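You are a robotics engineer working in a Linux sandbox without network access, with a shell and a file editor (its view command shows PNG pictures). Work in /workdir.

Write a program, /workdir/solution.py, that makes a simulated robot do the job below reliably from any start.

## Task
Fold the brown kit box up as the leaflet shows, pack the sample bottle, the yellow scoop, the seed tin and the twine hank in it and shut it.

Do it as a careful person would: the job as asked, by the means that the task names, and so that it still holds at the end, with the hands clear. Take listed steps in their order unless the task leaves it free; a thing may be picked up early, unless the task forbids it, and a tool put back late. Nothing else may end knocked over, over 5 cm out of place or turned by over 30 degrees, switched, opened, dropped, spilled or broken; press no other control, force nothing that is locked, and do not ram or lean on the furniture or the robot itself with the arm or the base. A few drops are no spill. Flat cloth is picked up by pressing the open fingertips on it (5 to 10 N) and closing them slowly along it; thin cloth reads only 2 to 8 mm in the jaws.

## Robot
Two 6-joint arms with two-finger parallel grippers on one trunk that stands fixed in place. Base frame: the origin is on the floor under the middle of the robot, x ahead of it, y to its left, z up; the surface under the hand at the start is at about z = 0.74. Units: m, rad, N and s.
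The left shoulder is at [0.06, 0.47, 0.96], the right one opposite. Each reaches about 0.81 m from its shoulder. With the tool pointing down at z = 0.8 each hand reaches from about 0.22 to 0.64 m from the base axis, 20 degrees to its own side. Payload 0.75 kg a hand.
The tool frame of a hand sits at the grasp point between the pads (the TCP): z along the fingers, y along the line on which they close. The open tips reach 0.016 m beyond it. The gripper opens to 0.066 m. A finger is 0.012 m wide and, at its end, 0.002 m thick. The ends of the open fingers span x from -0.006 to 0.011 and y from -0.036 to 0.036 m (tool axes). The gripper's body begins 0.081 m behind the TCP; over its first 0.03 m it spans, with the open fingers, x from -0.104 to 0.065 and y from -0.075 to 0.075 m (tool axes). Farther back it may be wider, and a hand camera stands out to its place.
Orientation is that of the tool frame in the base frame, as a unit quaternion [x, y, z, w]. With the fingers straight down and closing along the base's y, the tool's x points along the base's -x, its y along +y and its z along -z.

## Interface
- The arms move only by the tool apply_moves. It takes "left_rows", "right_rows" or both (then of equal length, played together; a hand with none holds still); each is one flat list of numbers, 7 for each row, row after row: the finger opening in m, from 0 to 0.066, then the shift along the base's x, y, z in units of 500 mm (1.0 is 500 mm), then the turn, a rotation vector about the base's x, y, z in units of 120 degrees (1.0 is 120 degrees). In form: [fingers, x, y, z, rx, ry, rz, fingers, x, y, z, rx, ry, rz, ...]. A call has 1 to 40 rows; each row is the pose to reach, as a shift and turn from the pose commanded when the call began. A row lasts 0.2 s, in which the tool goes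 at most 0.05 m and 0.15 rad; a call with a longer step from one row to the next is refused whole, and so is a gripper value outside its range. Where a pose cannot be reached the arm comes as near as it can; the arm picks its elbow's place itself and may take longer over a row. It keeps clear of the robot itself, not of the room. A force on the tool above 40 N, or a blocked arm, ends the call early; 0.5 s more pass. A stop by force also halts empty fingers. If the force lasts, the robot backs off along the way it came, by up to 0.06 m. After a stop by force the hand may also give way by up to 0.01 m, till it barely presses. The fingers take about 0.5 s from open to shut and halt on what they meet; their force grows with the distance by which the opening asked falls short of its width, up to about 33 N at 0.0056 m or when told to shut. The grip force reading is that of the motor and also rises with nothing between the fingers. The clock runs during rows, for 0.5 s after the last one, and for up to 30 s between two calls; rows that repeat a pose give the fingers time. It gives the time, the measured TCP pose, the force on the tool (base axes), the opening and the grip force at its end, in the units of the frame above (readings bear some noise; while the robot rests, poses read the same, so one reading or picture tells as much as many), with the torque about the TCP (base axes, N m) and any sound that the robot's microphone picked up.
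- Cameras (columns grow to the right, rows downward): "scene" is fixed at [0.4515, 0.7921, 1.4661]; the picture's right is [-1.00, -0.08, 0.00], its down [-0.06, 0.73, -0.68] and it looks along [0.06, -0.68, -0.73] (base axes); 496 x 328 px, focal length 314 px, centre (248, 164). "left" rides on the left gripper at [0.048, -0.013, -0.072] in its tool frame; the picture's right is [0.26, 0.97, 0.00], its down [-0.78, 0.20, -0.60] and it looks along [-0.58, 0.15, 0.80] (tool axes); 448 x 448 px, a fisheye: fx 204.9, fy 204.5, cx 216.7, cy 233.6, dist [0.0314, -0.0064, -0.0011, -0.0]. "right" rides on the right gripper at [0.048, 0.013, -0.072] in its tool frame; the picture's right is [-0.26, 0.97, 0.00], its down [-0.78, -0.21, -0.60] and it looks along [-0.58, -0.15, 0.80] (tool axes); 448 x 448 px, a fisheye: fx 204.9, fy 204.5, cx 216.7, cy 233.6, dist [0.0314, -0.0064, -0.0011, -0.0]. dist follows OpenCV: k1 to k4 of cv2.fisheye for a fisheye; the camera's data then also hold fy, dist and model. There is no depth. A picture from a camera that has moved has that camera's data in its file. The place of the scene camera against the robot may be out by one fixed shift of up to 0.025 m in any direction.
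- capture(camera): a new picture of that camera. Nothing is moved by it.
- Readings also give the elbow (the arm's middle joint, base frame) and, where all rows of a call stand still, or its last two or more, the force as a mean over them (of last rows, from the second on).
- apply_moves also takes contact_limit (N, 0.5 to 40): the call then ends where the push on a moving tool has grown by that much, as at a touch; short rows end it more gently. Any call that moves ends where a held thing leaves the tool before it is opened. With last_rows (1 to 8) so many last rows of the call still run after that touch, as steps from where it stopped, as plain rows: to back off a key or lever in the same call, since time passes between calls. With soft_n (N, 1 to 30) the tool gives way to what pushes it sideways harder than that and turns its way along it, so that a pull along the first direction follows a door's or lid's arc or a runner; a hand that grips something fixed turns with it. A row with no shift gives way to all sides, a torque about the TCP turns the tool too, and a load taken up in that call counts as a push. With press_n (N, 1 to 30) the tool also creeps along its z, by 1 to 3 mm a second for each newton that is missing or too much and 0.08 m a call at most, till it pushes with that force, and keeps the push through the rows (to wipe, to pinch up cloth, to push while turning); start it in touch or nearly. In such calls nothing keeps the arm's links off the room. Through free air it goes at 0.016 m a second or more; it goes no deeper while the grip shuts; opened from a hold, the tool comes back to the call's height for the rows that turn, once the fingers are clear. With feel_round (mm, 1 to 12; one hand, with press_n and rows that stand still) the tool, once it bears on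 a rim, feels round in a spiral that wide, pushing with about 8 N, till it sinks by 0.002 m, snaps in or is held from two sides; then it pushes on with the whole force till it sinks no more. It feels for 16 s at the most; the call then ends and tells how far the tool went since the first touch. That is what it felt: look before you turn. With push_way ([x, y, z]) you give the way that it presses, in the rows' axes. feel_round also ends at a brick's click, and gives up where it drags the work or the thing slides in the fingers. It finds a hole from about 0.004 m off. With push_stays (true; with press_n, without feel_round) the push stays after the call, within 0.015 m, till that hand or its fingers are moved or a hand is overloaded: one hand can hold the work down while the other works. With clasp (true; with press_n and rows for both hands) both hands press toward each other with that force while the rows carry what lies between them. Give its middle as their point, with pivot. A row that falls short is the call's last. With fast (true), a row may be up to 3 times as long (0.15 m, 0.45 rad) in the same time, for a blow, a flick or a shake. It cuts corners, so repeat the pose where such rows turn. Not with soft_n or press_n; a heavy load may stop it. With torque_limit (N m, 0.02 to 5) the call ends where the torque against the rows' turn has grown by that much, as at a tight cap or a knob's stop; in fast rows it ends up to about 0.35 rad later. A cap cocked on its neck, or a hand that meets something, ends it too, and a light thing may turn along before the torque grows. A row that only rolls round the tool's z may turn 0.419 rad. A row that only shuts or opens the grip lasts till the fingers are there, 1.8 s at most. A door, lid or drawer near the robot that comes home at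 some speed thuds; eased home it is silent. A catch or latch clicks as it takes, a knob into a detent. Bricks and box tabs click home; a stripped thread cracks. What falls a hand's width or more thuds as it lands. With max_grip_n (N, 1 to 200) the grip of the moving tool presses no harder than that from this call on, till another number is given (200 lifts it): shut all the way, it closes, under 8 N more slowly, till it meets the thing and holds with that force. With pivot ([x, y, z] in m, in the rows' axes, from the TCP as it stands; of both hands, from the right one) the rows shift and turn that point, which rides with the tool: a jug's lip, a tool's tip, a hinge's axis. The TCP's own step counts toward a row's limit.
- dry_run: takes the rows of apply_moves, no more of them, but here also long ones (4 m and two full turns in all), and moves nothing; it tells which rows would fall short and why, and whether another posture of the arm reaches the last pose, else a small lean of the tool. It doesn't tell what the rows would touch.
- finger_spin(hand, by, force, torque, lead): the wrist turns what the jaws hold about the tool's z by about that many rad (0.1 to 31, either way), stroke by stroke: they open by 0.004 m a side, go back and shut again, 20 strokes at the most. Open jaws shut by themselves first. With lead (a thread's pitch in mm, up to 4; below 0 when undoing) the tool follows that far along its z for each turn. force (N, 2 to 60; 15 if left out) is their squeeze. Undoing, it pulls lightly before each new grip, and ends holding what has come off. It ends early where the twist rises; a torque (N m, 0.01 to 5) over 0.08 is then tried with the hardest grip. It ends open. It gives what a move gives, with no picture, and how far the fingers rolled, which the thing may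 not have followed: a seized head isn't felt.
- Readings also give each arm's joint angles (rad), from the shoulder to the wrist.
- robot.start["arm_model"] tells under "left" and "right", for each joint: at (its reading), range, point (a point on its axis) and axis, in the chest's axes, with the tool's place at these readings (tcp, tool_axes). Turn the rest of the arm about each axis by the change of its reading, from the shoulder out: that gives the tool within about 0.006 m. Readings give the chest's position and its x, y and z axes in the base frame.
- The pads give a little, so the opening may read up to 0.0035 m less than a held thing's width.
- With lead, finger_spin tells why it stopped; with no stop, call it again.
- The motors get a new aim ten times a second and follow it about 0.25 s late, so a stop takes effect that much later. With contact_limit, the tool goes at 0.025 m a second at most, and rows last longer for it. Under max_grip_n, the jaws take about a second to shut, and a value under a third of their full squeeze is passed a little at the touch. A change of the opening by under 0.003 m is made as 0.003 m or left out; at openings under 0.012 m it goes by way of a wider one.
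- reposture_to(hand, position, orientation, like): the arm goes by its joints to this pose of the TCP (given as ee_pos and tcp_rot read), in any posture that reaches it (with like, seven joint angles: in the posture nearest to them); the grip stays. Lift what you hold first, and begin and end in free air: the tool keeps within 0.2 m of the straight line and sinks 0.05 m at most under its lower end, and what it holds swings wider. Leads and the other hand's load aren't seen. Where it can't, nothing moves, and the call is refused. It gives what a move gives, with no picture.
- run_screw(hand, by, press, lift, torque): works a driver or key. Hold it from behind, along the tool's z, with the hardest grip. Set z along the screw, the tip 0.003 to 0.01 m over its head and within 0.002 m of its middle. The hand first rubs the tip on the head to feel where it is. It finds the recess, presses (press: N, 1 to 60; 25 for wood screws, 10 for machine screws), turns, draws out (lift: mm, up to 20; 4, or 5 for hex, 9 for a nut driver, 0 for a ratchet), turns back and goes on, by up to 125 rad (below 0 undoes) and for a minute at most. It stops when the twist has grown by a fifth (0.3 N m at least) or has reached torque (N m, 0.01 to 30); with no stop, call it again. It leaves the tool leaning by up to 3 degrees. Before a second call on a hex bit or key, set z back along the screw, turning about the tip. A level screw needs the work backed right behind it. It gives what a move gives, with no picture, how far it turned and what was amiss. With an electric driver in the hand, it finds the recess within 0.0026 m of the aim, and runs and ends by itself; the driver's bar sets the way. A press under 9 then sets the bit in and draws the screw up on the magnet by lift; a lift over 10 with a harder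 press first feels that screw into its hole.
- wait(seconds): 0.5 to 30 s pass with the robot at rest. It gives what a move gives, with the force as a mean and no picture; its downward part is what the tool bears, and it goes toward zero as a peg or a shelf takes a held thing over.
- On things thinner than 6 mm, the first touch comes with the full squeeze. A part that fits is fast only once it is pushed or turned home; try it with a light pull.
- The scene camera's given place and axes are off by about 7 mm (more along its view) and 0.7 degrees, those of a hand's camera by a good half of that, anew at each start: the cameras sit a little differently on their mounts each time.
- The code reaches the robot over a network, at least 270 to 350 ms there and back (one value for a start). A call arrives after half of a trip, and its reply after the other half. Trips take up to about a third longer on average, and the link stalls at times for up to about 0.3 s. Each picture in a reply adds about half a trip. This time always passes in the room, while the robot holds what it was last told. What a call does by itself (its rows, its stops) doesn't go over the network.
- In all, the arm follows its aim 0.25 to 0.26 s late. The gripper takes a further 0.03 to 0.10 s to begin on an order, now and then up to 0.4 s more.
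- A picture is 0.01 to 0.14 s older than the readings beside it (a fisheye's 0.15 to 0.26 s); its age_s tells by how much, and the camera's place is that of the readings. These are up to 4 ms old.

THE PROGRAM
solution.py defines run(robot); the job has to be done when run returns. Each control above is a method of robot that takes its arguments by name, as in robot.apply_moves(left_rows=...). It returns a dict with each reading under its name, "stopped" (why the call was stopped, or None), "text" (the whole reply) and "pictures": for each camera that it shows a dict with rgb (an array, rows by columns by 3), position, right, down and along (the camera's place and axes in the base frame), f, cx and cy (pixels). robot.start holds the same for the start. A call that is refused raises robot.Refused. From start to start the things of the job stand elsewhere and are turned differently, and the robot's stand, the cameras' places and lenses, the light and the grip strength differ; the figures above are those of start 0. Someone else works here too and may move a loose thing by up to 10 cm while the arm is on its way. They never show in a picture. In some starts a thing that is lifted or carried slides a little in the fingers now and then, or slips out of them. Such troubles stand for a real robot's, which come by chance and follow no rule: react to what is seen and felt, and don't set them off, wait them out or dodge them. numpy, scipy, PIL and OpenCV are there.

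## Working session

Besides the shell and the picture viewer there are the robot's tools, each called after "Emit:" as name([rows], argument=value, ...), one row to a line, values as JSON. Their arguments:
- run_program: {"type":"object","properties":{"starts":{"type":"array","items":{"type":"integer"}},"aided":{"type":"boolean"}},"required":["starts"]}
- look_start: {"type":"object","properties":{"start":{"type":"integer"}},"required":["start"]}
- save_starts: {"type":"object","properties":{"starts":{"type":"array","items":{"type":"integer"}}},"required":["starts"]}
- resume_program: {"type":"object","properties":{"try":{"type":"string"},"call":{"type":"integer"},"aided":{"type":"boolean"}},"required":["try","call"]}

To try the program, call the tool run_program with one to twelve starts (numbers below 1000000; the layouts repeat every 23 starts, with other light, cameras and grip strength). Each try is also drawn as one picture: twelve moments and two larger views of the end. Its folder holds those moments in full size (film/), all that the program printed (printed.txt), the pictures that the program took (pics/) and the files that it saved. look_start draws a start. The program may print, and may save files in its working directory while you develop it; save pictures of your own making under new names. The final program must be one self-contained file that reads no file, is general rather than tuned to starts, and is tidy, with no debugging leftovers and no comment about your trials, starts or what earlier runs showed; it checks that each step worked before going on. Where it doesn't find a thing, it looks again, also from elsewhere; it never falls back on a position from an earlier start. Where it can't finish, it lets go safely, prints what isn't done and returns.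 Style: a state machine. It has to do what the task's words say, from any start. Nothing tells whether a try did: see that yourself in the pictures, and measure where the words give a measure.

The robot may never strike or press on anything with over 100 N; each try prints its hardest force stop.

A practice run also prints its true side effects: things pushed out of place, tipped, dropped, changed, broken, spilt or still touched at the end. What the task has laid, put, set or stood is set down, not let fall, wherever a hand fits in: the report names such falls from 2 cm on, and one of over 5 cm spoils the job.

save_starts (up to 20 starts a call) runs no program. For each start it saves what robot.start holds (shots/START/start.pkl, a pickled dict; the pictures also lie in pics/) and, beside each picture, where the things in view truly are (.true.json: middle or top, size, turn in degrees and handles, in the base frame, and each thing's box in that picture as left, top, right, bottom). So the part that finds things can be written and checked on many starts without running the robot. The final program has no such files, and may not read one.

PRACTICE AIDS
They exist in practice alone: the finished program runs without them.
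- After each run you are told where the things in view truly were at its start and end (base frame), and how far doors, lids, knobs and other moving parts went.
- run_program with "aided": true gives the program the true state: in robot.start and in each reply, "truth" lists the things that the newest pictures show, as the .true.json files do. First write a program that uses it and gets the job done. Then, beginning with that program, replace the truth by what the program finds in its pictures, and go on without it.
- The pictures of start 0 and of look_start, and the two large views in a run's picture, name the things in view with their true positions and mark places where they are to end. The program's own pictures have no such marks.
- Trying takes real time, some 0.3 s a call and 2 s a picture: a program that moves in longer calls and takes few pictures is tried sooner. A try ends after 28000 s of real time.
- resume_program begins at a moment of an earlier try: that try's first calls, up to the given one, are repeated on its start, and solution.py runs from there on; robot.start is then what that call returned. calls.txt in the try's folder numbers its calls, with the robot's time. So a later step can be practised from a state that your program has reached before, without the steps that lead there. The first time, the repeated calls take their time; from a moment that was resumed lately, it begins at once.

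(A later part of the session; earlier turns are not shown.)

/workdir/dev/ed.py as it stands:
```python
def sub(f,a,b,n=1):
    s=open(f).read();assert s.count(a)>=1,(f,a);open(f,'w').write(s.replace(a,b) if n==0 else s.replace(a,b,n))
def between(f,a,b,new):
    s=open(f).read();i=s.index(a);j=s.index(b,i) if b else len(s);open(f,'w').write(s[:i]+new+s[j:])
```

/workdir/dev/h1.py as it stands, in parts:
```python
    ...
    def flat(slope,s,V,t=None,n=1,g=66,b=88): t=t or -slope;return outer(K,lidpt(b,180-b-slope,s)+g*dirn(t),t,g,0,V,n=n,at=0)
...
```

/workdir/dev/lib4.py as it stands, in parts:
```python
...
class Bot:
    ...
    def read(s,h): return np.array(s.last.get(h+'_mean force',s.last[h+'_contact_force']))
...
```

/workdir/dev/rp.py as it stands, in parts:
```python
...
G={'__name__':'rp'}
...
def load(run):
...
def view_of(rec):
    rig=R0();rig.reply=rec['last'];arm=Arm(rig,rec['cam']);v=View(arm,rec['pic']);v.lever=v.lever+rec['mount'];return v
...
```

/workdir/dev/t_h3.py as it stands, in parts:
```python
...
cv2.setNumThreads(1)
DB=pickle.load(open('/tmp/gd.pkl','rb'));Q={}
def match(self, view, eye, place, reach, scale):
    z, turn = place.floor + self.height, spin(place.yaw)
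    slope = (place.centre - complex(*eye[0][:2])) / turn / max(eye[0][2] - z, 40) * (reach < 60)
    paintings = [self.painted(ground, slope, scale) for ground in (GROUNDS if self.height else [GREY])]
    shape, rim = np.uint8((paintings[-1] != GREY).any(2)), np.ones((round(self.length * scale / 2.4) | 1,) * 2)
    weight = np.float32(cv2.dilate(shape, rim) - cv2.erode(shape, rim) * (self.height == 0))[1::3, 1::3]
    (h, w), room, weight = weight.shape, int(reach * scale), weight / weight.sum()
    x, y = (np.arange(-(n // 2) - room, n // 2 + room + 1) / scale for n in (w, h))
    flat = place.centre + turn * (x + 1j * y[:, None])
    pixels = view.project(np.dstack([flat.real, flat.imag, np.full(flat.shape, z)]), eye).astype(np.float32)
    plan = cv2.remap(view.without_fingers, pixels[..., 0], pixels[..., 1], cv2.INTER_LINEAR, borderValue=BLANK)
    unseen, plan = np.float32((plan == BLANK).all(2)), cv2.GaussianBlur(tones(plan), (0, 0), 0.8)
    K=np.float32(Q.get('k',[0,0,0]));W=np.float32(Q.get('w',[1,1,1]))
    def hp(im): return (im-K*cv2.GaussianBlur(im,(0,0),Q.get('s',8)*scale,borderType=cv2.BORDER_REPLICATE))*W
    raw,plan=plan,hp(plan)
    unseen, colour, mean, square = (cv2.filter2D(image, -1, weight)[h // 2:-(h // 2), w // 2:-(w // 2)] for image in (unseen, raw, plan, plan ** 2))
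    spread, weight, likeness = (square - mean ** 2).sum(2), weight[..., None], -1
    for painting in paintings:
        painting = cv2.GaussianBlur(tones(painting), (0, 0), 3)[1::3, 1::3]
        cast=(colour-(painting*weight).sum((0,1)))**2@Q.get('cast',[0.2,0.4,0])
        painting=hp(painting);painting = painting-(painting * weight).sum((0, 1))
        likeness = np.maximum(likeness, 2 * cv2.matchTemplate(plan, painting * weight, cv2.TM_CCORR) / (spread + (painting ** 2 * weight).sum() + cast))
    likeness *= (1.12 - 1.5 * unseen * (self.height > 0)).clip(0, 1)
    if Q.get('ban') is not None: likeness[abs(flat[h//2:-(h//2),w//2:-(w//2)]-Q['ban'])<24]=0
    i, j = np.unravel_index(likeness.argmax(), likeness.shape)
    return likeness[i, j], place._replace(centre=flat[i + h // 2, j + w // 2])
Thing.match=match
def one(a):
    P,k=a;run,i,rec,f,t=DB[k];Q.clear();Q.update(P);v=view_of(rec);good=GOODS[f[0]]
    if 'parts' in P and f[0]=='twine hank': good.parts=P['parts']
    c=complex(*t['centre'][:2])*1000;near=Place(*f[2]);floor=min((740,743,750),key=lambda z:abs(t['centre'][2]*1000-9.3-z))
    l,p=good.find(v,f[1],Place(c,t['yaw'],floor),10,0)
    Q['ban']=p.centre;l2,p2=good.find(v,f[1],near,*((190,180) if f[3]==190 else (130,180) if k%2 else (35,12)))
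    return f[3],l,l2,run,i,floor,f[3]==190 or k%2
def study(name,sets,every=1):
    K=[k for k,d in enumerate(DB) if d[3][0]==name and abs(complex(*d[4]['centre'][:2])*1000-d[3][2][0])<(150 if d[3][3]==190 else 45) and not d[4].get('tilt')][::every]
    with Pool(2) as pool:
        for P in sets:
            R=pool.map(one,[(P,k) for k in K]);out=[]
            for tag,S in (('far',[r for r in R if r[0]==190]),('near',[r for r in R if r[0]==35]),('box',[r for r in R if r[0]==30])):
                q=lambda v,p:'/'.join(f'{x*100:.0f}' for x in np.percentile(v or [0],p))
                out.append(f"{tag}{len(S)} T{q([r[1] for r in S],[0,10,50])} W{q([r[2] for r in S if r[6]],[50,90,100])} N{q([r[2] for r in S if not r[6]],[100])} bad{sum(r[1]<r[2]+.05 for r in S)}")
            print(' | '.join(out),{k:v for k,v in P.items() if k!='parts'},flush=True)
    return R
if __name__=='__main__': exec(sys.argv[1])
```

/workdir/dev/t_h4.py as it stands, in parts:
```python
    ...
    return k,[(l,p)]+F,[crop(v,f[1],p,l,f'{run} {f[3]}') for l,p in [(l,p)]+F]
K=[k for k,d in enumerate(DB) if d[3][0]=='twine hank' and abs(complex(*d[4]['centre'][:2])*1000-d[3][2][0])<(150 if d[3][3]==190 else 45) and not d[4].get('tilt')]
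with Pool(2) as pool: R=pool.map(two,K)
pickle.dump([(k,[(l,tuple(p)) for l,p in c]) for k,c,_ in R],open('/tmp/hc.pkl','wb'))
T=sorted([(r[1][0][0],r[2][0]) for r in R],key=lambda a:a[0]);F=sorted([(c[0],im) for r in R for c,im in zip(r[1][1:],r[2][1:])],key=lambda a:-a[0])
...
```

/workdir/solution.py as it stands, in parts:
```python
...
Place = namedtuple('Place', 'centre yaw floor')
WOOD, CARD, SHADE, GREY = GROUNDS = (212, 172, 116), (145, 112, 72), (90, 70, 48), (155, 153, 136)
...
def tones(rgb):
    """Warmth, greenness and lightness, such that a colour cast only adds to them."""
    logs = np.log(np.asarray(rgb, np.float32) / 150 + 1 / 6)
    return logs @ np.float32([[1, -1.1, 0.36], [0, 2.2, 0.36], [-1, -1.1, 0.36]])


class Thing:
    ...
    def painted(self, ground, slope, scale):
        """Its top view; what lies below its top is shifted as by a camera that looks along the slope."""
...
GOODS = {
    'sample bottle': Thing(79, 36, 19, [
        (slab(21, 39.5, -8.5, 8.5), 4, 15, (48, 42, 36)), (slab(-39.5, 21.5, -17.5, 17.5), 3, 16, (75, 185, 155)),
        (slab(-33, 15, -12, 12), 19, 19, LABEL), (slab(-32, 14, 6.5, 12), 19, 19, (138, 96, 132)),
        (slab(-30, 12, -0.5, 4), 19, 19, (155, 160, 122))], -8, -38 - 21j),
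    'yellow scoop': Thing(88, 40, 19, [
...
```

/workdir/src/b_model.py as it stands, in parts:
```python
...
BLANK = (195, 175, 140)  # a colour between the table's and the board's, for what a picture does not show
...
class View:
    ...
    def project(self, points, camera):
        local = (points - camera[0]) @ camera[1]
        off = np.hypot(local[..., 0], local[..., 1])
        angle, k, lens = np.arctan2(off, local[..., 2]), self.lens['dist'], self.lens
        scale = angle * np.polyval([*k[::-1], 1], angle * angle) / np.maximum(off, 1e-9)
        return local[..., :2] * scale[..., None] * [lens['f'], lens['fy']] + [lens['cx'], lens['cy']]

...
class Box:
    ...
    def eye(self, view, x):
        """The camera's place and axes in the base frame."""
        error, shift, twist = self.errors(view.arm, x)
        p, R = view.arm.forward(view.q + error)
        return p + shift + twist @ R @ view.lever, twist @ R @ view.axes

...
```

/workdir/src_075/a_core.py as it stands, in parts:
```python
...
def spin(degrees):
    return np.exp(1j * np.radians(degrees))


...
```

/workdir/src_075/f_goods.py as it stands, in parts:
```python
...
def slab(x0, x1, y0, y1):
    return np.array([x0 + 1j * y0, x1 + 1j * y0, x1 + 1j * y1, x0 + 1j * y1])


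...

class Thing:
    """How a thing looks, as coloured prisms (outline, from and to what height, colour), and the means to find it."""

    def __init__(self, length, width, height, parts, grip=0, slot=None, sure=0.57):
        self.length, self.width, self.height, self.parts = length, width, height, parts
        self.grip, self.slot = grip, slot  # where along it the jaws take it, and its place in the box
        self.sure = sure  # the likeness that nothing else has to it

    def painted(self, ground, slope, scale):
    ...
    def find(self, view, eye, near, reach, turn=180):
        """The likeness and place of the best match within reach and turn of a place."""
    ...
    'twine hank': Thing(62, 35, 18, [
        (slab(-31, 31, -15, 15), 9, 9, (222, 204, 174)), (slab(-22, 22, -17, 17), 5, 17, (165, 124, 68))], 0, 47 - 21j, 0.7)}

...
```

View /workdir/v/a.png

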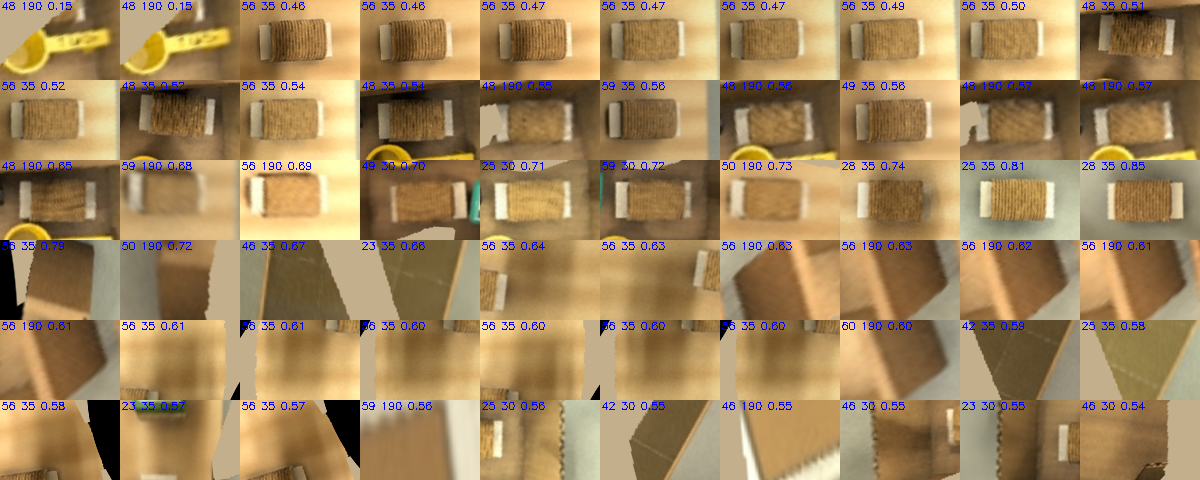

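```bash
cd /workdir/dev && cat > t_h5.py <<'EOF'
from rp import *
from multiprocessing import Pool
cv2.setNumThreads(1)
DB=pickle.load(open('/tmp/gd.pkl','rb'));C=pickle.load(open('/tmp/hc.pkl','rb'));good=GOODS['twine hank']
scale=102/62;room=6;S=[]
for k,cs in C:
    run,i,rec,f,t=DB[k];v=view_of(rec);eye=f[1]
    for n,(l,p) in enumerate(cs):
        if n==0 and l<.2 or n and l<.45: continue
        p=Place(*p);z,turn=p.floor+18,spin(p.yaw);slope=(p.centre-complex(*eye[0][:2]))/turn/max(eye[0][2]-z,40)
        h,w=good.painted(GREY,slope,scale)[1::3,1::3].shape[:2]
        x,y=(np.arange(-(m//2)-room,m//2+room+1)/scale for m in (w,h));flat=p.centre+turn*(x+1j*y[:,None])
        px=v.project(np.dstack([flat.real,flat.imag,np.full(flat.shape,z)]),eye).astype(np.float32)
        S.append((n==0,f[3],l,slope,tones(cv2.remap(v.without_fingers,px[...,0],px[...,1],1,borderValue=BLANK))))
def study(P):
    if 'parts' in P: good.parts=P['parts']
    def edges(im):
        im=cv2.GaussianBlur(im*np.float32(P.get('w',[1,1,1])),(0,0),P.get('s',1.2)*scale);g=np.concatenate(np.gradient(im,axis=(0,1)),2)*scale
        return g/np.sqrt((g**2).sum(2,keepdims=True)+P.get('e',.04)**2)
    R=[]
    for true,kind,l,slope,plan in S:
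        g=edges(plan);best=0
        for ground in GROUNDS:
            t=edges(cv2.GaussianBlur(tones(good.painted(ground,slope,scale)),(0,0),3)[1::3,1::3])
            c=sum(cv2.matchTemplate(np.ascontiguousarray(g[...,a]),np.ascontiguousarray(t[...,a]),cv2.TM_CCORR) for a in (slice(0,3),slice(3,6)))/(t**2).sum();best=max(best,c.max())
        R.append((true,kind,l,best))
    q=lambda v,p:'/'.join(f'{x*100:.0f}' for x in np.percentile(v,p));out=''
    for nm,fn in (('edge',lambda r:r[3]),('mean',lambda r:(r[2]+r[3])/2)):
        out+=nm+' T '+' '.join(q([fn(r) for r in R if r[0] and r[1]==k],[0,10,50]) for k in(190,35,30))+' F '+q([fn(r) for r in R if not r[0]],[50,95,100])+' | '
    return out+str({k:v for k,v in P.items() if k!='parts'})
if __name__=='__main__':
    with Pool(2) as p: print('\n'.join(p.map(study,eval(sys.argv[1]),1)))
EOF
time python t_h5.py "[{},dict(e=.02),dict(e=.08),dict(s=2,e=.02),dict(s=2,e=.04),dict(w=[1,.5,.5],e=.025),dict(w=[1,.5,.5],s=2,e=.02),dict(s=.6,e=.05)]"
```

```text
edge T 48/54/66 39/44/59 51/56/63 F 29/42/56 | mean T 52/58/68 42/46/66 55/62/67 F 42/52/67 | {}
edge T 45/53/67 38/47/58 50/54/60 F 28/45/54 | mean T 50/57/68 42/48/66 55/61/65 F 41/53/66 | {'e': 0.02}
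edge T 42/51/62 38/40/59 51/58/66 F 27/44/59 | mean T 53/57/66 42/44/66 56/63/68 F 41/52/69 | {'e': 0.08}
edge T 50/59/71 51/55/65 56/60/68 F 34/50/60 | mean T 52/60/70 48/52/70 58/64/69 F 44/56/69 | {'s': 2, 'e': 0.02}
edge T 55/60/70 52/54/69 59/64/73 F 34/50/64 | mean T 55/61/71 49/51/70 60/66/72 F 45/56/71 | {'s': 2, 'e': 0.04}
edge T 44/50/68 38/39/60 53/61/67 F 32/41/55 | mean T 50/56/69 43/44/67 57/65/69 F 42/51/66 | {'w': [1, 0.5, 0.5], 'e': 0.025}
edge T 50/55/74 46/51/68 61/69/75 F 38/47/59 | mean T 52/58/72 48/49/70 60/68/73 F 46/54/68 | {'w': [1, 0.5, 0.5], 's': 2, 'e': 0.02}
edge T 45/50/60 32/34/48 43/46/56 F 24/36/48 | mean T 51/55/65 40/41/61 51/57/63 F 39/49/63 | {'s': 0.6, 'e': 0.05}
real	0m22.392s
user	0m42.224s
sys	0m0.199s
```

```bash
cd /workdir/dev && cat >> t_h5.py <<'EOF'
EOF
sed -i "s/^def study(P):/def H(a=31,b=15,z=9,c=22,d=17,lo=5,hi=17,c1=(222,204,174),c2=(165,124,68),**k): return dict(parts=[(slab(-a,a,-b,b),z,z,c1),(slab(-c,c,-d,d),lo,hi,c2)],s=2,e=.03,w=[1,.7,.7],k={n:v for n,v in dict(a=a,b=b,z=z,c=c,d=d,lo=lo,hi=hi).items()},c=(c1,c2))|k\ndef study(P):/; s/return out+str({k:v for k,v in P.items() if k!='parts'})/return out.split('|')[0]+str([*P['k'].values(),*P['c'],P['s'],P['e']])/" t_h5.py; python t_h5.py "[H(),H(lo=9),H(lo=9,hi=14),H(lo=9,hi=14,d=16.5,b=14),H(lo=9,hi=14,c=23),H(lo=9,hi=14,c=23,a=32),H(lo=9,hi=14,c=23,a=30),H(lo=9,hi=14,c=23,c1=(205,190,165)),H(lo=9,hi=14,c=23,c1=(205,190,165),c2=(172,128,70)),H(lo=9,hi=12,c=23,c1=(205,190,165),d=17.5,b=14)]"
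```

```text
edge T 52/57/72 50/52/69 60/67/74 F 36/49/61 [31, 15, 9, 22, 17, 5, 17, (222, 204, 174), (165, 124, 68), 2, 0.03]
edge T 61/68/83 56/63/74 69/75/81 F 36/50/61 [31, 15, 9, 22, 17, 9, 17, (222, 204, 174), (165, 124, 68), 2, 0.03]
edge T 66/74/86 64/70/77 71/77/84 F 34/45/58 [31, 15, 9, 22, 17, 9, 14, (222, 204, 174), (165, 124, 68), 2, 0.03]
edge T 70/75/88 66/72/79 74/80/87 F 33/45/58 [31, 14, 9, 22, 16.5, 9, 14, (222, 204, 174), (165, 124, 68), 2, 0.03]
edge T 61/68/82 57/63/72 67/73/80 F 34/48/61 [31, 15, 9, 23, 17, 9, 14, (222, 204, 174), (165, 124, 68), 2, 0.03]
edge T 59/65/78 50/58/67 62/66/73 F 35/47/61 [32, 15, 9, 23, 17, 9, 14, (222, 204, 174), (165, 124, 68), 2, 0.03]
edge T 64/71/85 62/69/77 71/80/86 F 34/49/61 [30, 15, 9, 23, 17, 9, 14, (222, 204, 174), (165, 124, 68), 2, 0.03]
edge T 61/68/81 55/62/71 66/73/80 F 35/47/61 [31, 15, 9, 23, 17, 9, 14, (205, 190, 165), (165, 124, 68), 2, 0.03]
edge T 60/67/80 54/61/70 66/71/79 F 34/47/60 [31, 15, 9, 23, 17, 9, 14, (205, 190, 165), (172, 128, 70), 2, 0.03]
edge T 64/70/82 59/67/73 66/74/81 F 35/47/57 [31, 14, 9, 23, 17.5, 9, 12, (205, 190, 165), (165, 124, 68), 2, 0.03]
```

```bash
cd /workdir/dev && python t_h5.py "[H(**dict(dict(lo=9,hi=14,d=16.5,b=14,a=30,c=21),**k)) for k in [{},dict(c=20),dict(a=29.3),dict(d=15.7),dict(b=13.3),dict(hi=12),dict(z=10,lo=10),dict(z=10,lo=10,d=15.7,b=13.5,c=20.5,a=29.7)]]"
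```

```text
edge T 73/79/90 74/80/84 79/84/90 F 32/44/59 [30, 14, 9, 21, 16.5, 9, 14, (222, 204, 174), (165, 124, 68), 2, 0.03]
edge T 71/77/88 72/79/84 77/80/85 F 31/40/59 [30, 14, 9, 20, 16.5, 9, 14, (222, 204, 174), (165, 124, 68), 2, 0.03]
edge T 73/79/89 75/82/86 81/85/90 F 31/44/60 [29.3, 14, 9, 21, 16.5, 9, 14, (222, 204, 174), (165, 124, 68), 2, 0.03]
edge T 76/78/90 74/81/86 82/86/92 F 30/44/59 [30, 14, 9, 21, 15.7, 9, 14, (222, 204, 174), (165, 124, 68), 2, 0.03]
edge T 74/79/90 74/80/85 79/84/90 F 32/44/60 [30, 13.3, 9, 21, 16.5, 9, 14, (222, 204, 174), (165, 124, 68), 2, 0.03]
edge T 71/76/89 73/80/85 79/82/88 F 31/43/60 [30, 14, 9, 21, 16.5, 9, 12, (222, 204, 174), (165, 124, 68), 2, 0.03]
edge T 74/77/89 74/77/84 79/83/89 F 31/44/58 [30, 14, 10, 21, 16.5, 10, 14, (222, 204, 174), (165, 124, 68), 2, 0.03]
edge T 70/76/88 74/80/86 82/83/89 F 29/41/58 [29.7, 13.5, 10, 20.5, 15.7, 10, 14, (222, 204, 174), (165, 124, 68), 2, 0.03]
```

```bash
cd /workdir && python - <<'EOF'
import sys;sys.path.insert(0,'dev')
from ed import *
f='src/f_goods.py'
sub(f,'''class Thing:''','''def outlines(image, scale):
    """The slopes of the tones along rows and columns, such that all crisp edges count alike and soft shadows little."""
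    slopes = np.array(np.gradient(cv2.GaussianBlur(image * np.float32([1, 0.7, 0.7]), (0, 0), 2 * scale), axis=(0, 1)))
    return slopes / np.sqrt((slopes ** 2).sum((0, 3), keepdims=True) + (0.03 / scale) ** 2)


class Thing:''')
between(f,"        spread, weight, likeness = (square","        likeness *= (1.12",'''        spread, weight, edges, likeness = (square - mean ** 2).sum(2), weight[..., None], outlines(plan, scale), -1
        for painting in paintings:
            painting = cv2.GaussianBlur(tones(painting), (0, 0), 3)[1::3, 1::3]
            tone, own = (painting * weight).sum((0, 1)), outlines(painting, scale)
            painting, cast = painting - tone, (mean - tone) ** 2 @ [0.2, 0.4, 0]
            in_colour = 2 * cv2.matchTemplate(plan, painting * weight, cv2.TM_CCORR) / (spread + (painting ** 2 * weight).sum() + cast)
            in_outline = sum(cv2.matchTemplate(*pair, cv2.TM_CCORR) for pair in zip(edges, own)) / (own ** 2).sum()
            likeness = np.maximum(likeness, (in_colour + in_outline) / 2 if self.height else in_colour)
''')
sub(f,"(slab(-31, 31, -15, 15), 9, 9, (222, 204, 174)), (slab(-22, 22, -17, 17), 5, 17, (165, 124, 68))","(slab(-30, 30, -14, 14), 9, 9, (222, 204, 174)), (slab(-21, 21, -16, 16), 9, 14, (165, 124, 68))")
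s=open('dev/t_h3.py').read();a=s.index('def match(');b=s.index('def one(')
s=s[:a]+'''import inspect,textwrap
src=open('/workdir/src/f_goods.py').read();src=textwrap.dedent(src[src.index('    def match('):src.index('    def find(')])
G['Q']=Q;exec(src.replace("    i, j = np.unr","    if Q.get('ban') is not None: likeness[abs(flat[h//2:-(h//2),w//2:-(w//2)]-Q['ban'])<24]=0\\n    i, j = np.unr"),G);Thing.match=G['match']
'''+s[b:]
open('dev/t_h3.py','w').write(s)
EOF
cd dev; time python t_h3.py "[study(n,[{}],1 if 'hank' in n else 3) for n in list(GOODS)[::-1]]"
```

```text
far45 T25/74/87 W51/62/66 N0 bad2 | near45 T71/72/84 W44/53/55 N45 bad0 | box35 T74/82/87 W47/52/53 N46 bad0 {}
far7 T19/28/72 W37/44/45 N0 bad2 | near14 T73/75/77 W33/36/39 N33 bad0 | box11 T50/76/81 W37/39/40 N33 bad0 {}
far6 T63/64/73 W62/69/70 N0 bad2 | near14 T62/66/83 W68/70/71 N36 bad1 | box11 T80/83/87 W71/72/72 N24 bad0 {}
far7 T3/26/75 W30/44/46 N0 bad1 | near10 T72/78/79 W37/46/46 N32 bad0 | box15 T78/79/85 W45/51/51 N37 bad0 {}
real	5m59.206s
user	11m20.050s
sys	0m5.032s
```

```bash
cd /workdir && sed -n 76,266p src/c_cell.py; grep -n -B3 -A12 "TROUBLE" runs/075_start56/det.txt | sed -n 1,26p | cut -c1-130
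```

```text
        return np.maximum(abs(local.real) - 125, abs(local.imag) - 95)

    def section(self, at, out, path):
        """The section of a crease, facing the way in which the left hand best follows a path on it."""
        return self.left.easiest([Section(at, out, facing, self.box.centre, self.box.yaw) for facing in (1, -1)], path)

    def approach(self, arm, aim):
        """Goes to an aim that is worked out from the box's place, looks, and goes again if the box is elsewhere."""
        for _ in range(3):
            arm.travel(aim(), self.headroom())
            self.look(arm)
            if np.linalg.norm(aim().p - arm.aim.p) < 20:
                return
        raise Trouble('the box does not stay where it is')

    def lookout(self, arm, centre):
        """A pose high up, from which a hand's camera has a good view of a place."""
        way = centre - complex(*arm.shoulder[:2])
        spot = complex(*arm.shoulder[:2]) + way / abs(way) * np.clip(abs(way) - 40, 300, 480)
        height = max(930, self.headroom() if arm is self.left else 0)
        return Aim(np.array([spot.real, spot.imag, height]), about_z(np.angle(way)) @ DOWNWARD, OPEN)

    def overlook(self, arm, centre):
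        aim = self.lookout(arm, centre)
        arm.travel(aim, aim.p[2])

    def take_over(self, arm):
        """Gets the other hand out of the way, if it is near the middle."""
        other = self.left if arm is self.right else self.right
        if other.aim.p[1] * -other.side < 290:
            self.park(other)

    def survey(self):
        """Finds the box from high above: about where it was, or else anywhere on the left hand's side of the table."""
        box, was = self.box, self.box.centre
        middle = was + spin(box.yaw) * 40j
        for spot, centre, search in ((middle, was, AROUND), (middle - 50 + 80j, was, ANYWHERE),
                                     (400 + 360j, 400 + 400j, ANYWHERE), (450 + 200j, 450 + 160j, ANYWHERE)):
            self.overlook(self.left, spot)
            box.moved(centre, box.yaw, 8)
            with suppress(Lost):
                return self.look(self.left, search=search)
            box.loosen(box.CREASES, 8 * box.loose * (box.x[box.CREASES] > 10))
        box.moved(was, box.yaw, 0)
        raise Lost('the box is not to be found')

    def park(self, arm):
        self.rise(arm)
        arm.reposture(Aim(np.array([330, -310 * arm.side, max(970, self.headroom() + 20)]), DOWNWARD))

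    def rise(self, arm):
        """Lets go and lifts a hand clear; a slanting hand rights itself on the way as far as it has to."""
        if arm is self.right:
            self.pin = None
        p, R = arm.aim.p, arm.aim.R
        upright = turned(cross(R[:, 2], -UP) * 0.3) @ R
        back = unit((arm.shoulder - p) * [1, 1, 0])
        for way in ([Aim(p, R, min(OPEN, arm.gap + 22), 4), Aim(np.r_[p[:2], max(p[2], self.headroom())], R)],
                    [Aim(p + UP * 15, R, min(OPEN, arm.gap + 22), 3),
                     Aim(np.r_[(p + back * 40)[:2], max(p[2], self.headroom())], upright)]):
            if arm.margin(way) > -0.06:
                with suppress(Trouble):
                    return arm.go(*way, HOLD, speed=16, grip_n=FULL_GRIP)
        arm.reposture(self.lookout(arm, complex(*p[:2])))

    # The right hand holds the card down, leaning toward its shoulder for reach.
    def slanted(self, point, tilt, down=0, up=0, rows=1):
        away = unit((point - self.right.shoulder) * [1, 1, 0])
        R = tool_axes(-away * cos(tilt) - UP * sin(tilt), away * sin(tilt) - UP * cos(tilt))
        return aim_at(point + UP * up, R, TIPS + [5.1, 0, 0], 30, rows, -UP * down)

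    def hold_down(self, hold):
        right, box, spot, tilt = self.right, self.box, hold.spot, hold.tilt
        if self.pin and np.linalg.norm(self.pin.p - self.slanted(box.world(spot), tilt).p) < 30:
            return
        self.let_go()
        self.bring(*self.station(hold))
        self.take_over(right)
        if right not in self.mounts:
            right.go(Aim(grip=OPEN))
            self.view(right)
        right.reposture(self.slanted(box.world(spot), tilt, up=70))
        right.go(self.slanted(box.world(spot), tilt, up=40), HOLD)
        self.look(right)
        point = box.world(spot)
        pin = self.slanted(point, tilt, down=19, rows=4)
        right.go(self.slanted(point, tilt, up=40), self.slanted(point, tilt), pin, Aim(rows=3), speed=12)
        self.pin = pin
        if np.linalg.norm(right.pose()[0] - pin.p) > 16:
            self.let_go()
            raise Trouble('the right hand missed the card')

    def let_go(self):
        if self.pin:
            self.right.go(self.pin._replace(load=np.zeros(6)))
            self.park(self.right)

    # Moving the box to where the hands can work on it.
    def has_room(self, centres, yaws):
        rim = self.box.rim()[::2]
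        points = centres[:, None] + spin(yaws)[:, None] * (rim[:, 0] + 1j * rim[:, 1])
        return ((points.real.max(1) < 660) & (points.real.min(1) > 200) & (points.imag.min(1) > 20)
                & (self.off_board(points).min(1) > 14))

    def drag(self, to):
        """Slides the flat blank under two fingertips."""
        left, box = self.left, self.box
        cut = self.section((0, 0), (1, 0), lambda cut: [cut.aim((0, 3), 0, 40, MIDDLE)])

        def touch(z, **how):
            cut.follow(box)
            return cut.aim((0, z), 0, 40, MIDDLE, **how)

        self.approach(left, lambda: touch(45))
        press, way = touch(3, down=8, rows=2), np.array([(to - box.centre).real, (to - box.centre).imag, 0])
        left.go(touch(15), touch(3), press, press._replace(p=press.p + way + unit(way) * 8), HOLD, speed=16)
        left.go(Aim(press.p + way, press.R, rows=2), Aim(press.p + way + UP * 70, press.R, OPEN), HOLD)
        box.moved(to, box.yaw, 8)
        self.look(left)

    def sweep(self, to, yaw):
        """The places by which the box slides and turns to a new one, keeping off the board and the far side."""
        box, rim = self.box, self.box.rim()
        rim = rim[:, 0] + 1j * rim[:, 1]
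        start, end = box.centre + spin(box.yaw) * 50j, to + spin(yaw) * 50j
        places = []
        for f in np.linspace(0, 1, max(3, int(abs(yaw - box.yaw) / 10), int(abs(to - box.centre) / 25)) + 1):
            turn = box.yaw + (yaw - box.yaw) * f
            centre = start + (end - start) * f - spin(turn) * 50j
            if 0 < f < 1:
                centre -= max(0, (centre + spin(turn) * rim).real.max() - 660)
                while self.off_board(centre + spin(turn) * rim).min() < 14:
                    centre += 5j
            places.append((centre, turn))
        return places

    def plan_carry(self, to, yaw):
        """The side wall to take the box by, as a function that gives the hand's aims, and the places on the way."""
        places, plans = self.sweep(to, yaw), []
        deep = 20 if self.box.loose[NUMBER['front']] else 28
        for name, facing, lean in product(SIDES, (1, -1), (0.7, 0.2)):
            def hold(place, up, gap, rows=1, panel=PANELS[name], facing=facing, angle=self.box[name], lean=lean):
                cut = Section((panel.hinge[0], 25), panel.out, facing, *place)
                return cut.aim(heading(angle) * (deep + up) + [0, 1.5], (angle - 90) * lean, gap, MIDDLE, rows=rows)
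            if self.box[name] > 60:
                path = [hold(places[0], 42, 0), *(hold(place, 0, 0) for place in places), hold(places[-1], 42, 0)]
                if min(aim.p[0] for aim in path) > 280 and self.left.margin(path) > 0.08:
                    rolls = [self.left.joints_for(aim)[5] for aim in (path[0], path[-1])]
                    plans.append((max(np.abs(rolls)) + 0.3 * abs(rolls[0] - self.left.q[5]) - lean, hold))
        return (min(plans, key=lambda plan: plan[0])[1], places) if plans else None

    def carry(self, hold, places):
        left, box = self.left, self.box
        self.approach(left, lambda: hold((box.centre, box.yaw), 42, 36))
        here = box.centre, box.yaw
        if abs(box.centre - places[0][0]) > 30:
            raise Trouble('the box has been moved')
        left.go(hold(here, 0, 36), hold(here, 0, 0, 3), HOLD, speed=12)
        if not 0.5 < left.gap < 6:
            for name in SIDES:
                box.doubt(name, box[name] - 20, box[name] + 20)
            raise Trouble('the side wall is not in the jaws')
        box.moved(*places[-1], 6)
        left.go(hold(here, 0, 0, 2), *(hold(place, 0, 0) for place in places[1:]), Aim(rows=1),
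                hold(places[-1], 0, 36, 3), hold(places[-1], 42, 36), HOLD, speed=22)
        self.look(left)

    def bring(self, to, yaw):
        """Slides the box to a place, turning it by way of another where the wrist cannot do it at once."""
        box = self.box
        for _ in range(4):
            turn = wrap(yaw - box.yaw)
            if abs(turn) < 6 and abs(box.centre - to) < 14:
                return
            self.let_go()
            turns = turn, turn - math.copysign(360, turn)
            stages = [(to, t) for t in turns] + [(complex(x, y), t / 2) for t in turns
                                                 for x in (440, 400, 480) for y in (360, 320, 400)]
            plan = next(filter(None, (self.plan_carry(centre, box.yaw + t) for centre, t in stages)), None)
            if plan is None:
                break
            self.carry(*plan)
        raise Trouble('the box cannot be brought into place')

    def station(self, hold):
        """The free place nearest to a hold's own at which the right hand reaches its spot."""
        x, y, turn = (a.ravel() for a in np.meshgrid(np.arange(-30, 61, 10), np.arange(-20, 91, 5), np.arange(-15, 16, 5)))
        centres, yaws = hold.centre + x + 1j * y, hold.yaw + turn
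        reach = abs(centres + spin(yaws) * complex(*hold.spot[:2]) - complex(*self.right.shoulder[:2]))
        cost = np.hypot(x, y) + 2 * abs(turn) + 4 * (reach - hold.reach).clip(0) + 1e3 * ~self.has_room(centres, yaws)
        return centres[cost.argmin()], yaws[cost.argmin()]
145-   c141 hold_down r -16,245,48 15,247,48 e2 F14/5 g30.4/30/0 
146- #32 hold_down  422,423,156 d-1,2,0 t0 0.1s
147-   c142 hold_down r -20,249,50 10,248,51 e2 F14/5 g30.4/30/0 
148:hold_down  c130 t249+22 TROUBLE out of the right hand's reach
149-RECOVER out of the right hand's reach
150-   c143 rise l 72,29,70 130,29,70 e1 F10/-10 g57.8/58/0 
151-   c144 rise r -30,249,67 22,248,70 e1 F9/-8 g52.1/52/0 
152-   c146 overlook l 40,80,172 51,15,172 e2 F10/-1 g65.7/66/0 
153- #33 survey  421,424,156 d-2,3,-0 t0 0.1s
154-survey  c145 t279+4 
155-   c149 hold_down r -16,244,54 15,246,54 e8 F8/4 g30.4/30/0 
156- #34 hold_down  422,424,156 d-1,3,0 t0 0.1s
157-   c151 hold_down r -14,246,7 17,248,7 e2 F16/9 g30.4/30/0 
158-hold_down  c147 t283+8 
159-   c152 turn_ear l 112,-97,61 132,-80,62 e3 F6/6 g25.7/26/0 
160- #35 turn_ear  422,422,156 d-1,1,0 t0 0.1s
```

```bash
cd /workdir && cat src/c_cell.py
```

```text
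# ------------------------------------------------------------------------------------------------ the work place
NEARBY, AROUND, ANYWHERE = (24, 10, 4), (130, 50, 10), (182, 180, 14)  # searches for the box: reach, turn and step
INNER, MIDDLE, OUTER = -1, 0, 1

# Where on the box the right hand holds it down, leaning by how much and reaching how far, and where the box then lies.
Hold = namedtuple('Hold', 'spot tilt reach centre yaw')
BY_FLAP, BY_RIDGE = Hold((0, 250, 3), 38, 712, 440 + 345j, 156), Hold((30, -63, 46), 44, 692, 380 + 205j, -16)


class Section:
    """The upright plane across a crease, in which the jaws close: u runs outward from the crease, and z up. The
    camera's side of the hand faces one way or the other along the crease; a tilt leans the hand's top inward."""

    def __init__(self, at, out, facing, centre, yaw):
        self.at, self.local_out, self.facing = at, out, facing
        self.place(centre, yaw)

    def place(self, centre, yaw):
        origin, out = centre + spin(yaw) * complex(*self.at), spin(yaw) * complex(*self.local_out)
        self.origin, self.out = np.array([origin.real, origin.imag, TABLE]), np.array([out.real, out.imag, 0])
        self.along = cross(UP, self.out) * self.facing

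    def follow(self, box):
        self.place(box.centre, box.yaw)

    def aim(self, point, tilt, gap, tip=INNER, grip=None, down=0, inward=0, rows=1, bear=None):
        """Puts a fingertip on the point (u, z) when the jaws are `gap` apart, and pushes with it, or with the point
        `bear` between the two tips."""
        R = tool_axes(self.along, self.out * sin(tilt) - UP * cos(tilt))
        on, through = (TIPS + [0, self.facing * side * gap / 2, 0] for side in (tip, tip if bear is None else bear))
        return aim_at(self.origin + self.out * point[0] + UP * point[1], R, on, gap if grip is None else grip, rows,
                      -UP * down - self.out * inward, through)

    def tips(self, arm):
        """Where the inner and the outer fingertip are."""
        return [np.array([(p - self.origin) @ self.out, p[2] - self.origin[2]]) for p in arm.fingertips()[::self.facing]]

    def tilt(self, arm):
        z = arm.pose()[1][:, 2]
        return bearing((-z[2], z @ self.out))


class Cell(Rig):
    """The robot together with what it knows of the things before it."""

    def __init__(self, robot):
        super().__init__(robot)
        self.box, self.board, self.mounts = Box(), None, {}

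    def view(self, arm):
        view = View(arm, self.robot.capture(camera=arm.name)['pictures'][arm.name])
        if arm not in self.mounts:
            self.mounts[arm] = view.mount_error()
        view.lever = view.lever + self.mounts[arm]
        return view

    def look(self, *arms, search=NEARBY, rocking=False):
        self.box.observe([self.view(arm) for arm in arms], search, rocking)
        for arm in arms:
            arm.correct(*self.box.errors(arm, self.box.x))

    def headroom(self):
        """The height at which a hand passes over the box."""
        return TABLE + max(85, self.box.rim()[:, 2].max() + 38)

    def clear_height(self, arm):
        """The same, but lower for a hand that is on the near side of the lid."""
        behind = self.box.local(arm.aim.p)[1] > 60 and arm is self.left
        return self.headroom() if behind else TABLE + 95

    def off_board(self, points):
        """How far points lie outside the goods board; under 0 on it."""
        local = (points - self.board.centre) / spin(self.board.yaw)
        return np.maximum(abs(local.real) - 125, abs(local.imag) - 95)

    def section(self, at, out, path):
        """The section of a crease, facing the way in which the left hand best follows a path on it."""
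        return self.left.easiest([Section(at, out, facing, self.box.centre, self.box.yaw) for facing in (1, -1)], path)

    def approach(self, arm, aim):
        """Goes to an aim that is worked out from the box's place, looks, and goes again if the box is elsewhere."""
        for _ in range(3):
            arm.travel(aim(), self.headroom())
            self.look(arm)
            if np.linalg.norm(aim().p - arm.aim.p) < 20:
                return
        raise Trouble('the box does not stay where it is')

    def lookout(self, arm, centre):
        """A pose high up, from which a hand's camera has a good view of a place."""
        way = centre - complex(*arm.shoulder[:2])
        spot = complex(*arm.shoulder[:2]) + way / abs(way) * np.clip(abs(way) - 40, 300, 480)
        height = max(930, self.headroom() if arm is self.left else 0)
        return Aim(np.array([spot.real, spot.imag, height]), about_z(np.angle(way)) @ DOWNWARD, OPEN)

    def overlook(self, arm, centre):
        aim = self.lookout(arm, centre)
        arm.travel(aim, aim.p[2])

    def take_over(self, arm):
        """Gets the other hand out of the way, if it is near the middle."""
        other = self.left if arm is self.right else self.right
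        if other.aim.p[1] * -other.side < 290:
            self.park(other)

    def survey(self):
        """Finds the box from high above: about where it was, or else anywhere on the left hand's side of the table."""
        box, was = self.box, self.box.centre
        middle = was + spin(box.yaw) * 40j
        for spot, centre, search in ((middle, was, AROUND), (middle - 50 + 80j, was, ANYWHERE),
                                     (400 + 360j, 400 + 400j, ANYWHERE), (450 + 200j, 450 + 160j, ANYWHERE)):
            self.overlook(self.left, spot)
            box.moved(centre, box.yaw, 8)
            with suppress(Lost):
                return self.look(self.left, search=search)
            box.loosen(box.CREASES, 8 * box.loose * (box.x[box.CREASES] > 10))
        box.moved(was, box.yaw, 0)
        raise Lost('the box is not to be found')

    def park(self, arm):
        self.rise(arm)
        arm.reposture(Aim(np.array([330, -310 * arm.side, max(970, self.headroom() + 20)]), DOWNWARD))

    def rise(self, arm):
        """Lets go and lifts a hand clear; a slanting hand rights itself on the way as far as it has to."""
        if arm is self.right:
            self.pin = None
        p, R = arm.aim.p, arm.aim.R
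        upright = turned(cross(R[:, 2], -UP) * 0.3) @ R
        back = unit((arm.shoulder - p) * [1, 1, 0])
        for way in ([Aim(p, R, min(OPEN, arm.gap + 22), 4), Aim(np.r_[p[:2], max(p[2], self.headroom())], R)],
                    [Aim(p + UP * 15, R, min(OPEN, arm.gap + 22), 3),
                     Aim(np.r_[(p + back * 40)[:2], max(p[2], self.headroom())], upright)]):
            if arm.margin(way) > -0.06:
                with suppress(Trouble):
                    return arm.go(*way, HOLD, speed=16, grip_n=FULL_GRIP)
        arm.reposture(self.lookout(arm, complex(*p[:2])))

    # The right hand holds the card down, leaning toward its shoulder for reach.
    def slanted(self, point, tilt, down=0, up=0, rows=1):
        away = unit((point - self.right.shoulder) * [1, 1, 0])
        R = tool_axes(-away * cos(tilt) - UP * sin(tilt), away * sin(tilt) - UP * cos(tilt))
        return aim_at(point + UP * up, R, TIPS + [5.1, 0, 0], 30, rows, -UP * down)

    def hold_down(self, hold):
        right, box, spot, tilt = self.right, self.box, hold.spot, hold.tilt
        if self.pin and np.linalg.norm(self.pin.p - self.slanted(box.world(spot), tilt).p) < 30:
            return
        self.let_go()
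        self.bring(*self.station(hold))
        self.take_over(right)
        if right not in self.mounts:
            right.go(Aim(grip=OPEN))
            self.view(right)
        right.reposture(self.slanted(box.world(spot), tilt, up=70))
        right.go(self.slanted(box.world(spot), tilt, up=40), HOLD)
        self.look(right)
        point = box.world(spot)
        pin = self.slanted(point, tilt, down=19, rows=4)
        right.go(self.slanted(point, tilt, up=40), self.slanted(point, tilt), pin, Aim(rows=3), speed=12)
        self.pin = pin
        if np.linalg.norm(right.pose()[0] - pin.p) > 16:
            self.let_go()
            raise Trouble('the right hand missed the card')

    def let_go(self):
        if self.pin:
            self.right.go(self.pin._replace(load=np.zeros(6)))
            self.park(self.right)

    # Moving the box to where the hands can work on it.
    def has_room(self, centres, yaws):
        rim = self.box.rim()[::2]
        points = centres[:, None] + spin(yaws)[:, None] * (rim[:, 0] + 1j * rim[:, 1])
        return ((points.real.max(1) < 660) & (points.real.min(1) > 200) & (points.imag.min(1) > 20)
                & (self.off_board(points).min(1) > 14))

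    def drag(self, to):
        """Slides the flat blank under two fingertips."""
        left, box = self.left, self.box
        cut = self.section((0, 0), (1, 0), lambda cut: [cut.aim((0, 3), 0, 40, MIDDLE)])

        def touch(z, **how):
            cut.follow(box)
            return cut.aim((0, z), 0, 40, MIDDLE, **how)

        self.approach(left, lambda: touch(45))
        press, way = touch(3, down=8, rows=2), np.array([(to - box.centre).real, (to - box.centre).imag, 0])
        left.go(touch(15), touch(3), press, press._replace(p=press.p + way + unit(way) * 8), HOLD, speed=16)
        left.go(Aim(press.p + way, press.R, rows=2), Aim(press.p + way + UP * 70, press.R, OPEN), HOLD)
        box.moved(to, box.yaw, 8)
        self.look(left)

    def sweep(self, to, yaw):
        """The places by which the box slides and turns to a new one, keeping off the board and the far side."""
        box, rim = self.box, self.box.rim()
        rim = rim[:, 0] + 1j * rim[:, 1]
        start, end = box.centre + spin(box.yaw) * 50j, to + spin(yaw) * 50j
        places = []
        for f in np.linspace(0, 1, max(3, int(abs(yaw - box.yaw) / 10), int(abs(to - box.centre) / 25)) + 1):
            turn = box.yaw + (yaw - box.yaw) * f
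            centre = start + (end - start) * f - spin(turn) * 50j
            if 0 < f < 1:
                centre -= max(0, (centre + spin(turn) * rim).real.max() - 660)
                while self.off_board(centre + spin(turn) * rim).min() < 14:
                    centre += 5j
            places.append((centre, turn))
        return places

    def plan_carry(self, to, yaw):
        """The side wall to take the box by, as a function that gives the hand's aims, and the places on the way."""
        places, plans = self.sweep(to, yaw), []
        deep = 20 if self.box.loose[NUMBER['front']] else 28
        for name, facing, lean in product(SIDES, (1, -1), (0.7, 0.2)):
            def hold(place, up, gap, rows=1, panel=PANELS[name], facing=facing, angle=self.box[name], lean=lean):
                cut = Section((panel.hinge[0], 25), panel.out, facing, *place)
                return cut.aim(heading(angle) * (deep + up) + [0, 1.5], (angle - 90) * lean, gap, MIDDLE, rows=rows)
            if self.box[name] > 60:
                path = [hold(places[0], 42, 0), *(hold(place, 0, 0) for place in places), hold(places[-1], 42, 0)]
                if min(aim.p[0] for aim in path) > 280 and self.left.margin(path) > 0.08:
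                    rolls = [self.left.joints_for(aim)[5] for aim in (path[0], path[-1])]
                    plans.append((max(np.abs(rolls)) + 0.3 * abs(rolls[0] - self.left.q[5]) - lean, hold))
        return (min(plans, key=lambda plan: plan[0])[1], places) if plans else None

    def carry(self, hold, places):
        left, box = self.left, self.box
        self.approach(left, lambda: hold((box.centre, box.yaw), 42, 36))
        here = box.centre, box.yaw
        if abs(box.centre - places[0][0]) > 30:
            raise Trouble('the box has been moved')
        left.go(hold(here, 0, 36), hold(here, 0, 0, 3), HOLD, speed=12)
        if not 0.5 < left.gap < 6:
            for name in SIDES:
                box.doubt(name, box[name] - 20, box[name] + 20)
            raise Trouble('the side wall is not in the jaws')
        box.moved(*places[-1], 6)
        left.go(hold(here, 0, 0, 2), *(hold(place, 0, 0) for place in places[1:]), Aim(rows=1),
                hold(places[-1], 0, 36, 3), hold(places[-1], 42, 36), HOLD, speed=22)
        self.look(left)

    def bring(self, to, yaw):
        """Slides the box to a place, turning it by way of another where the wrist cannot do it at once."""
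        box = self.box
        for _ in range(4):
            turn = wrap(yaw - box.yaw)
            if abs(turn) < 6 and abs(box.centre - to) < 14:
                return
            self.let_go()
            turns = turn, turn - math.copysign(360, turn)
            stages = [(to, t) for t in turns] + [(complex(x, y), t / 2) for t in turns
                                                 for x in (440, 400, 480) for y in (360, 320, 400)]
            plan = next(filter(None, (self.plan_carry(centre, box.yaw + t) for centre, t in stages)), None)
            if plan is None:
                break
            self.carry(*plan)
        raise Trouble('the box cannot be brought into place')

    def station(self, hold):
        """The free place nearest to a hold's own at which the right hand reaches its spot."""
        x, y, turn = (a.ravel() for a in np.meshgrid(np.arange(-30, 61, 10), np.arange(-20, 91, 5), np.arange(-15, 16, 5)))
        centres, yaws = hold.centre + x + 1j * y, hold.yaw + turn
        reach = abs(centres + spin(yaws) * complex(*hold.spot[:2]) - complex(*self.right.shoulder[:2]))
        cost = np.hypot(x, y) + 2 * abs(turn) + 4 * (reach - hold.reach).clip(0) + 1e3 * ~self.has_room(centres, yaws)
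        return centres[cost.argmin()], yaws[cost.argmin()]
```

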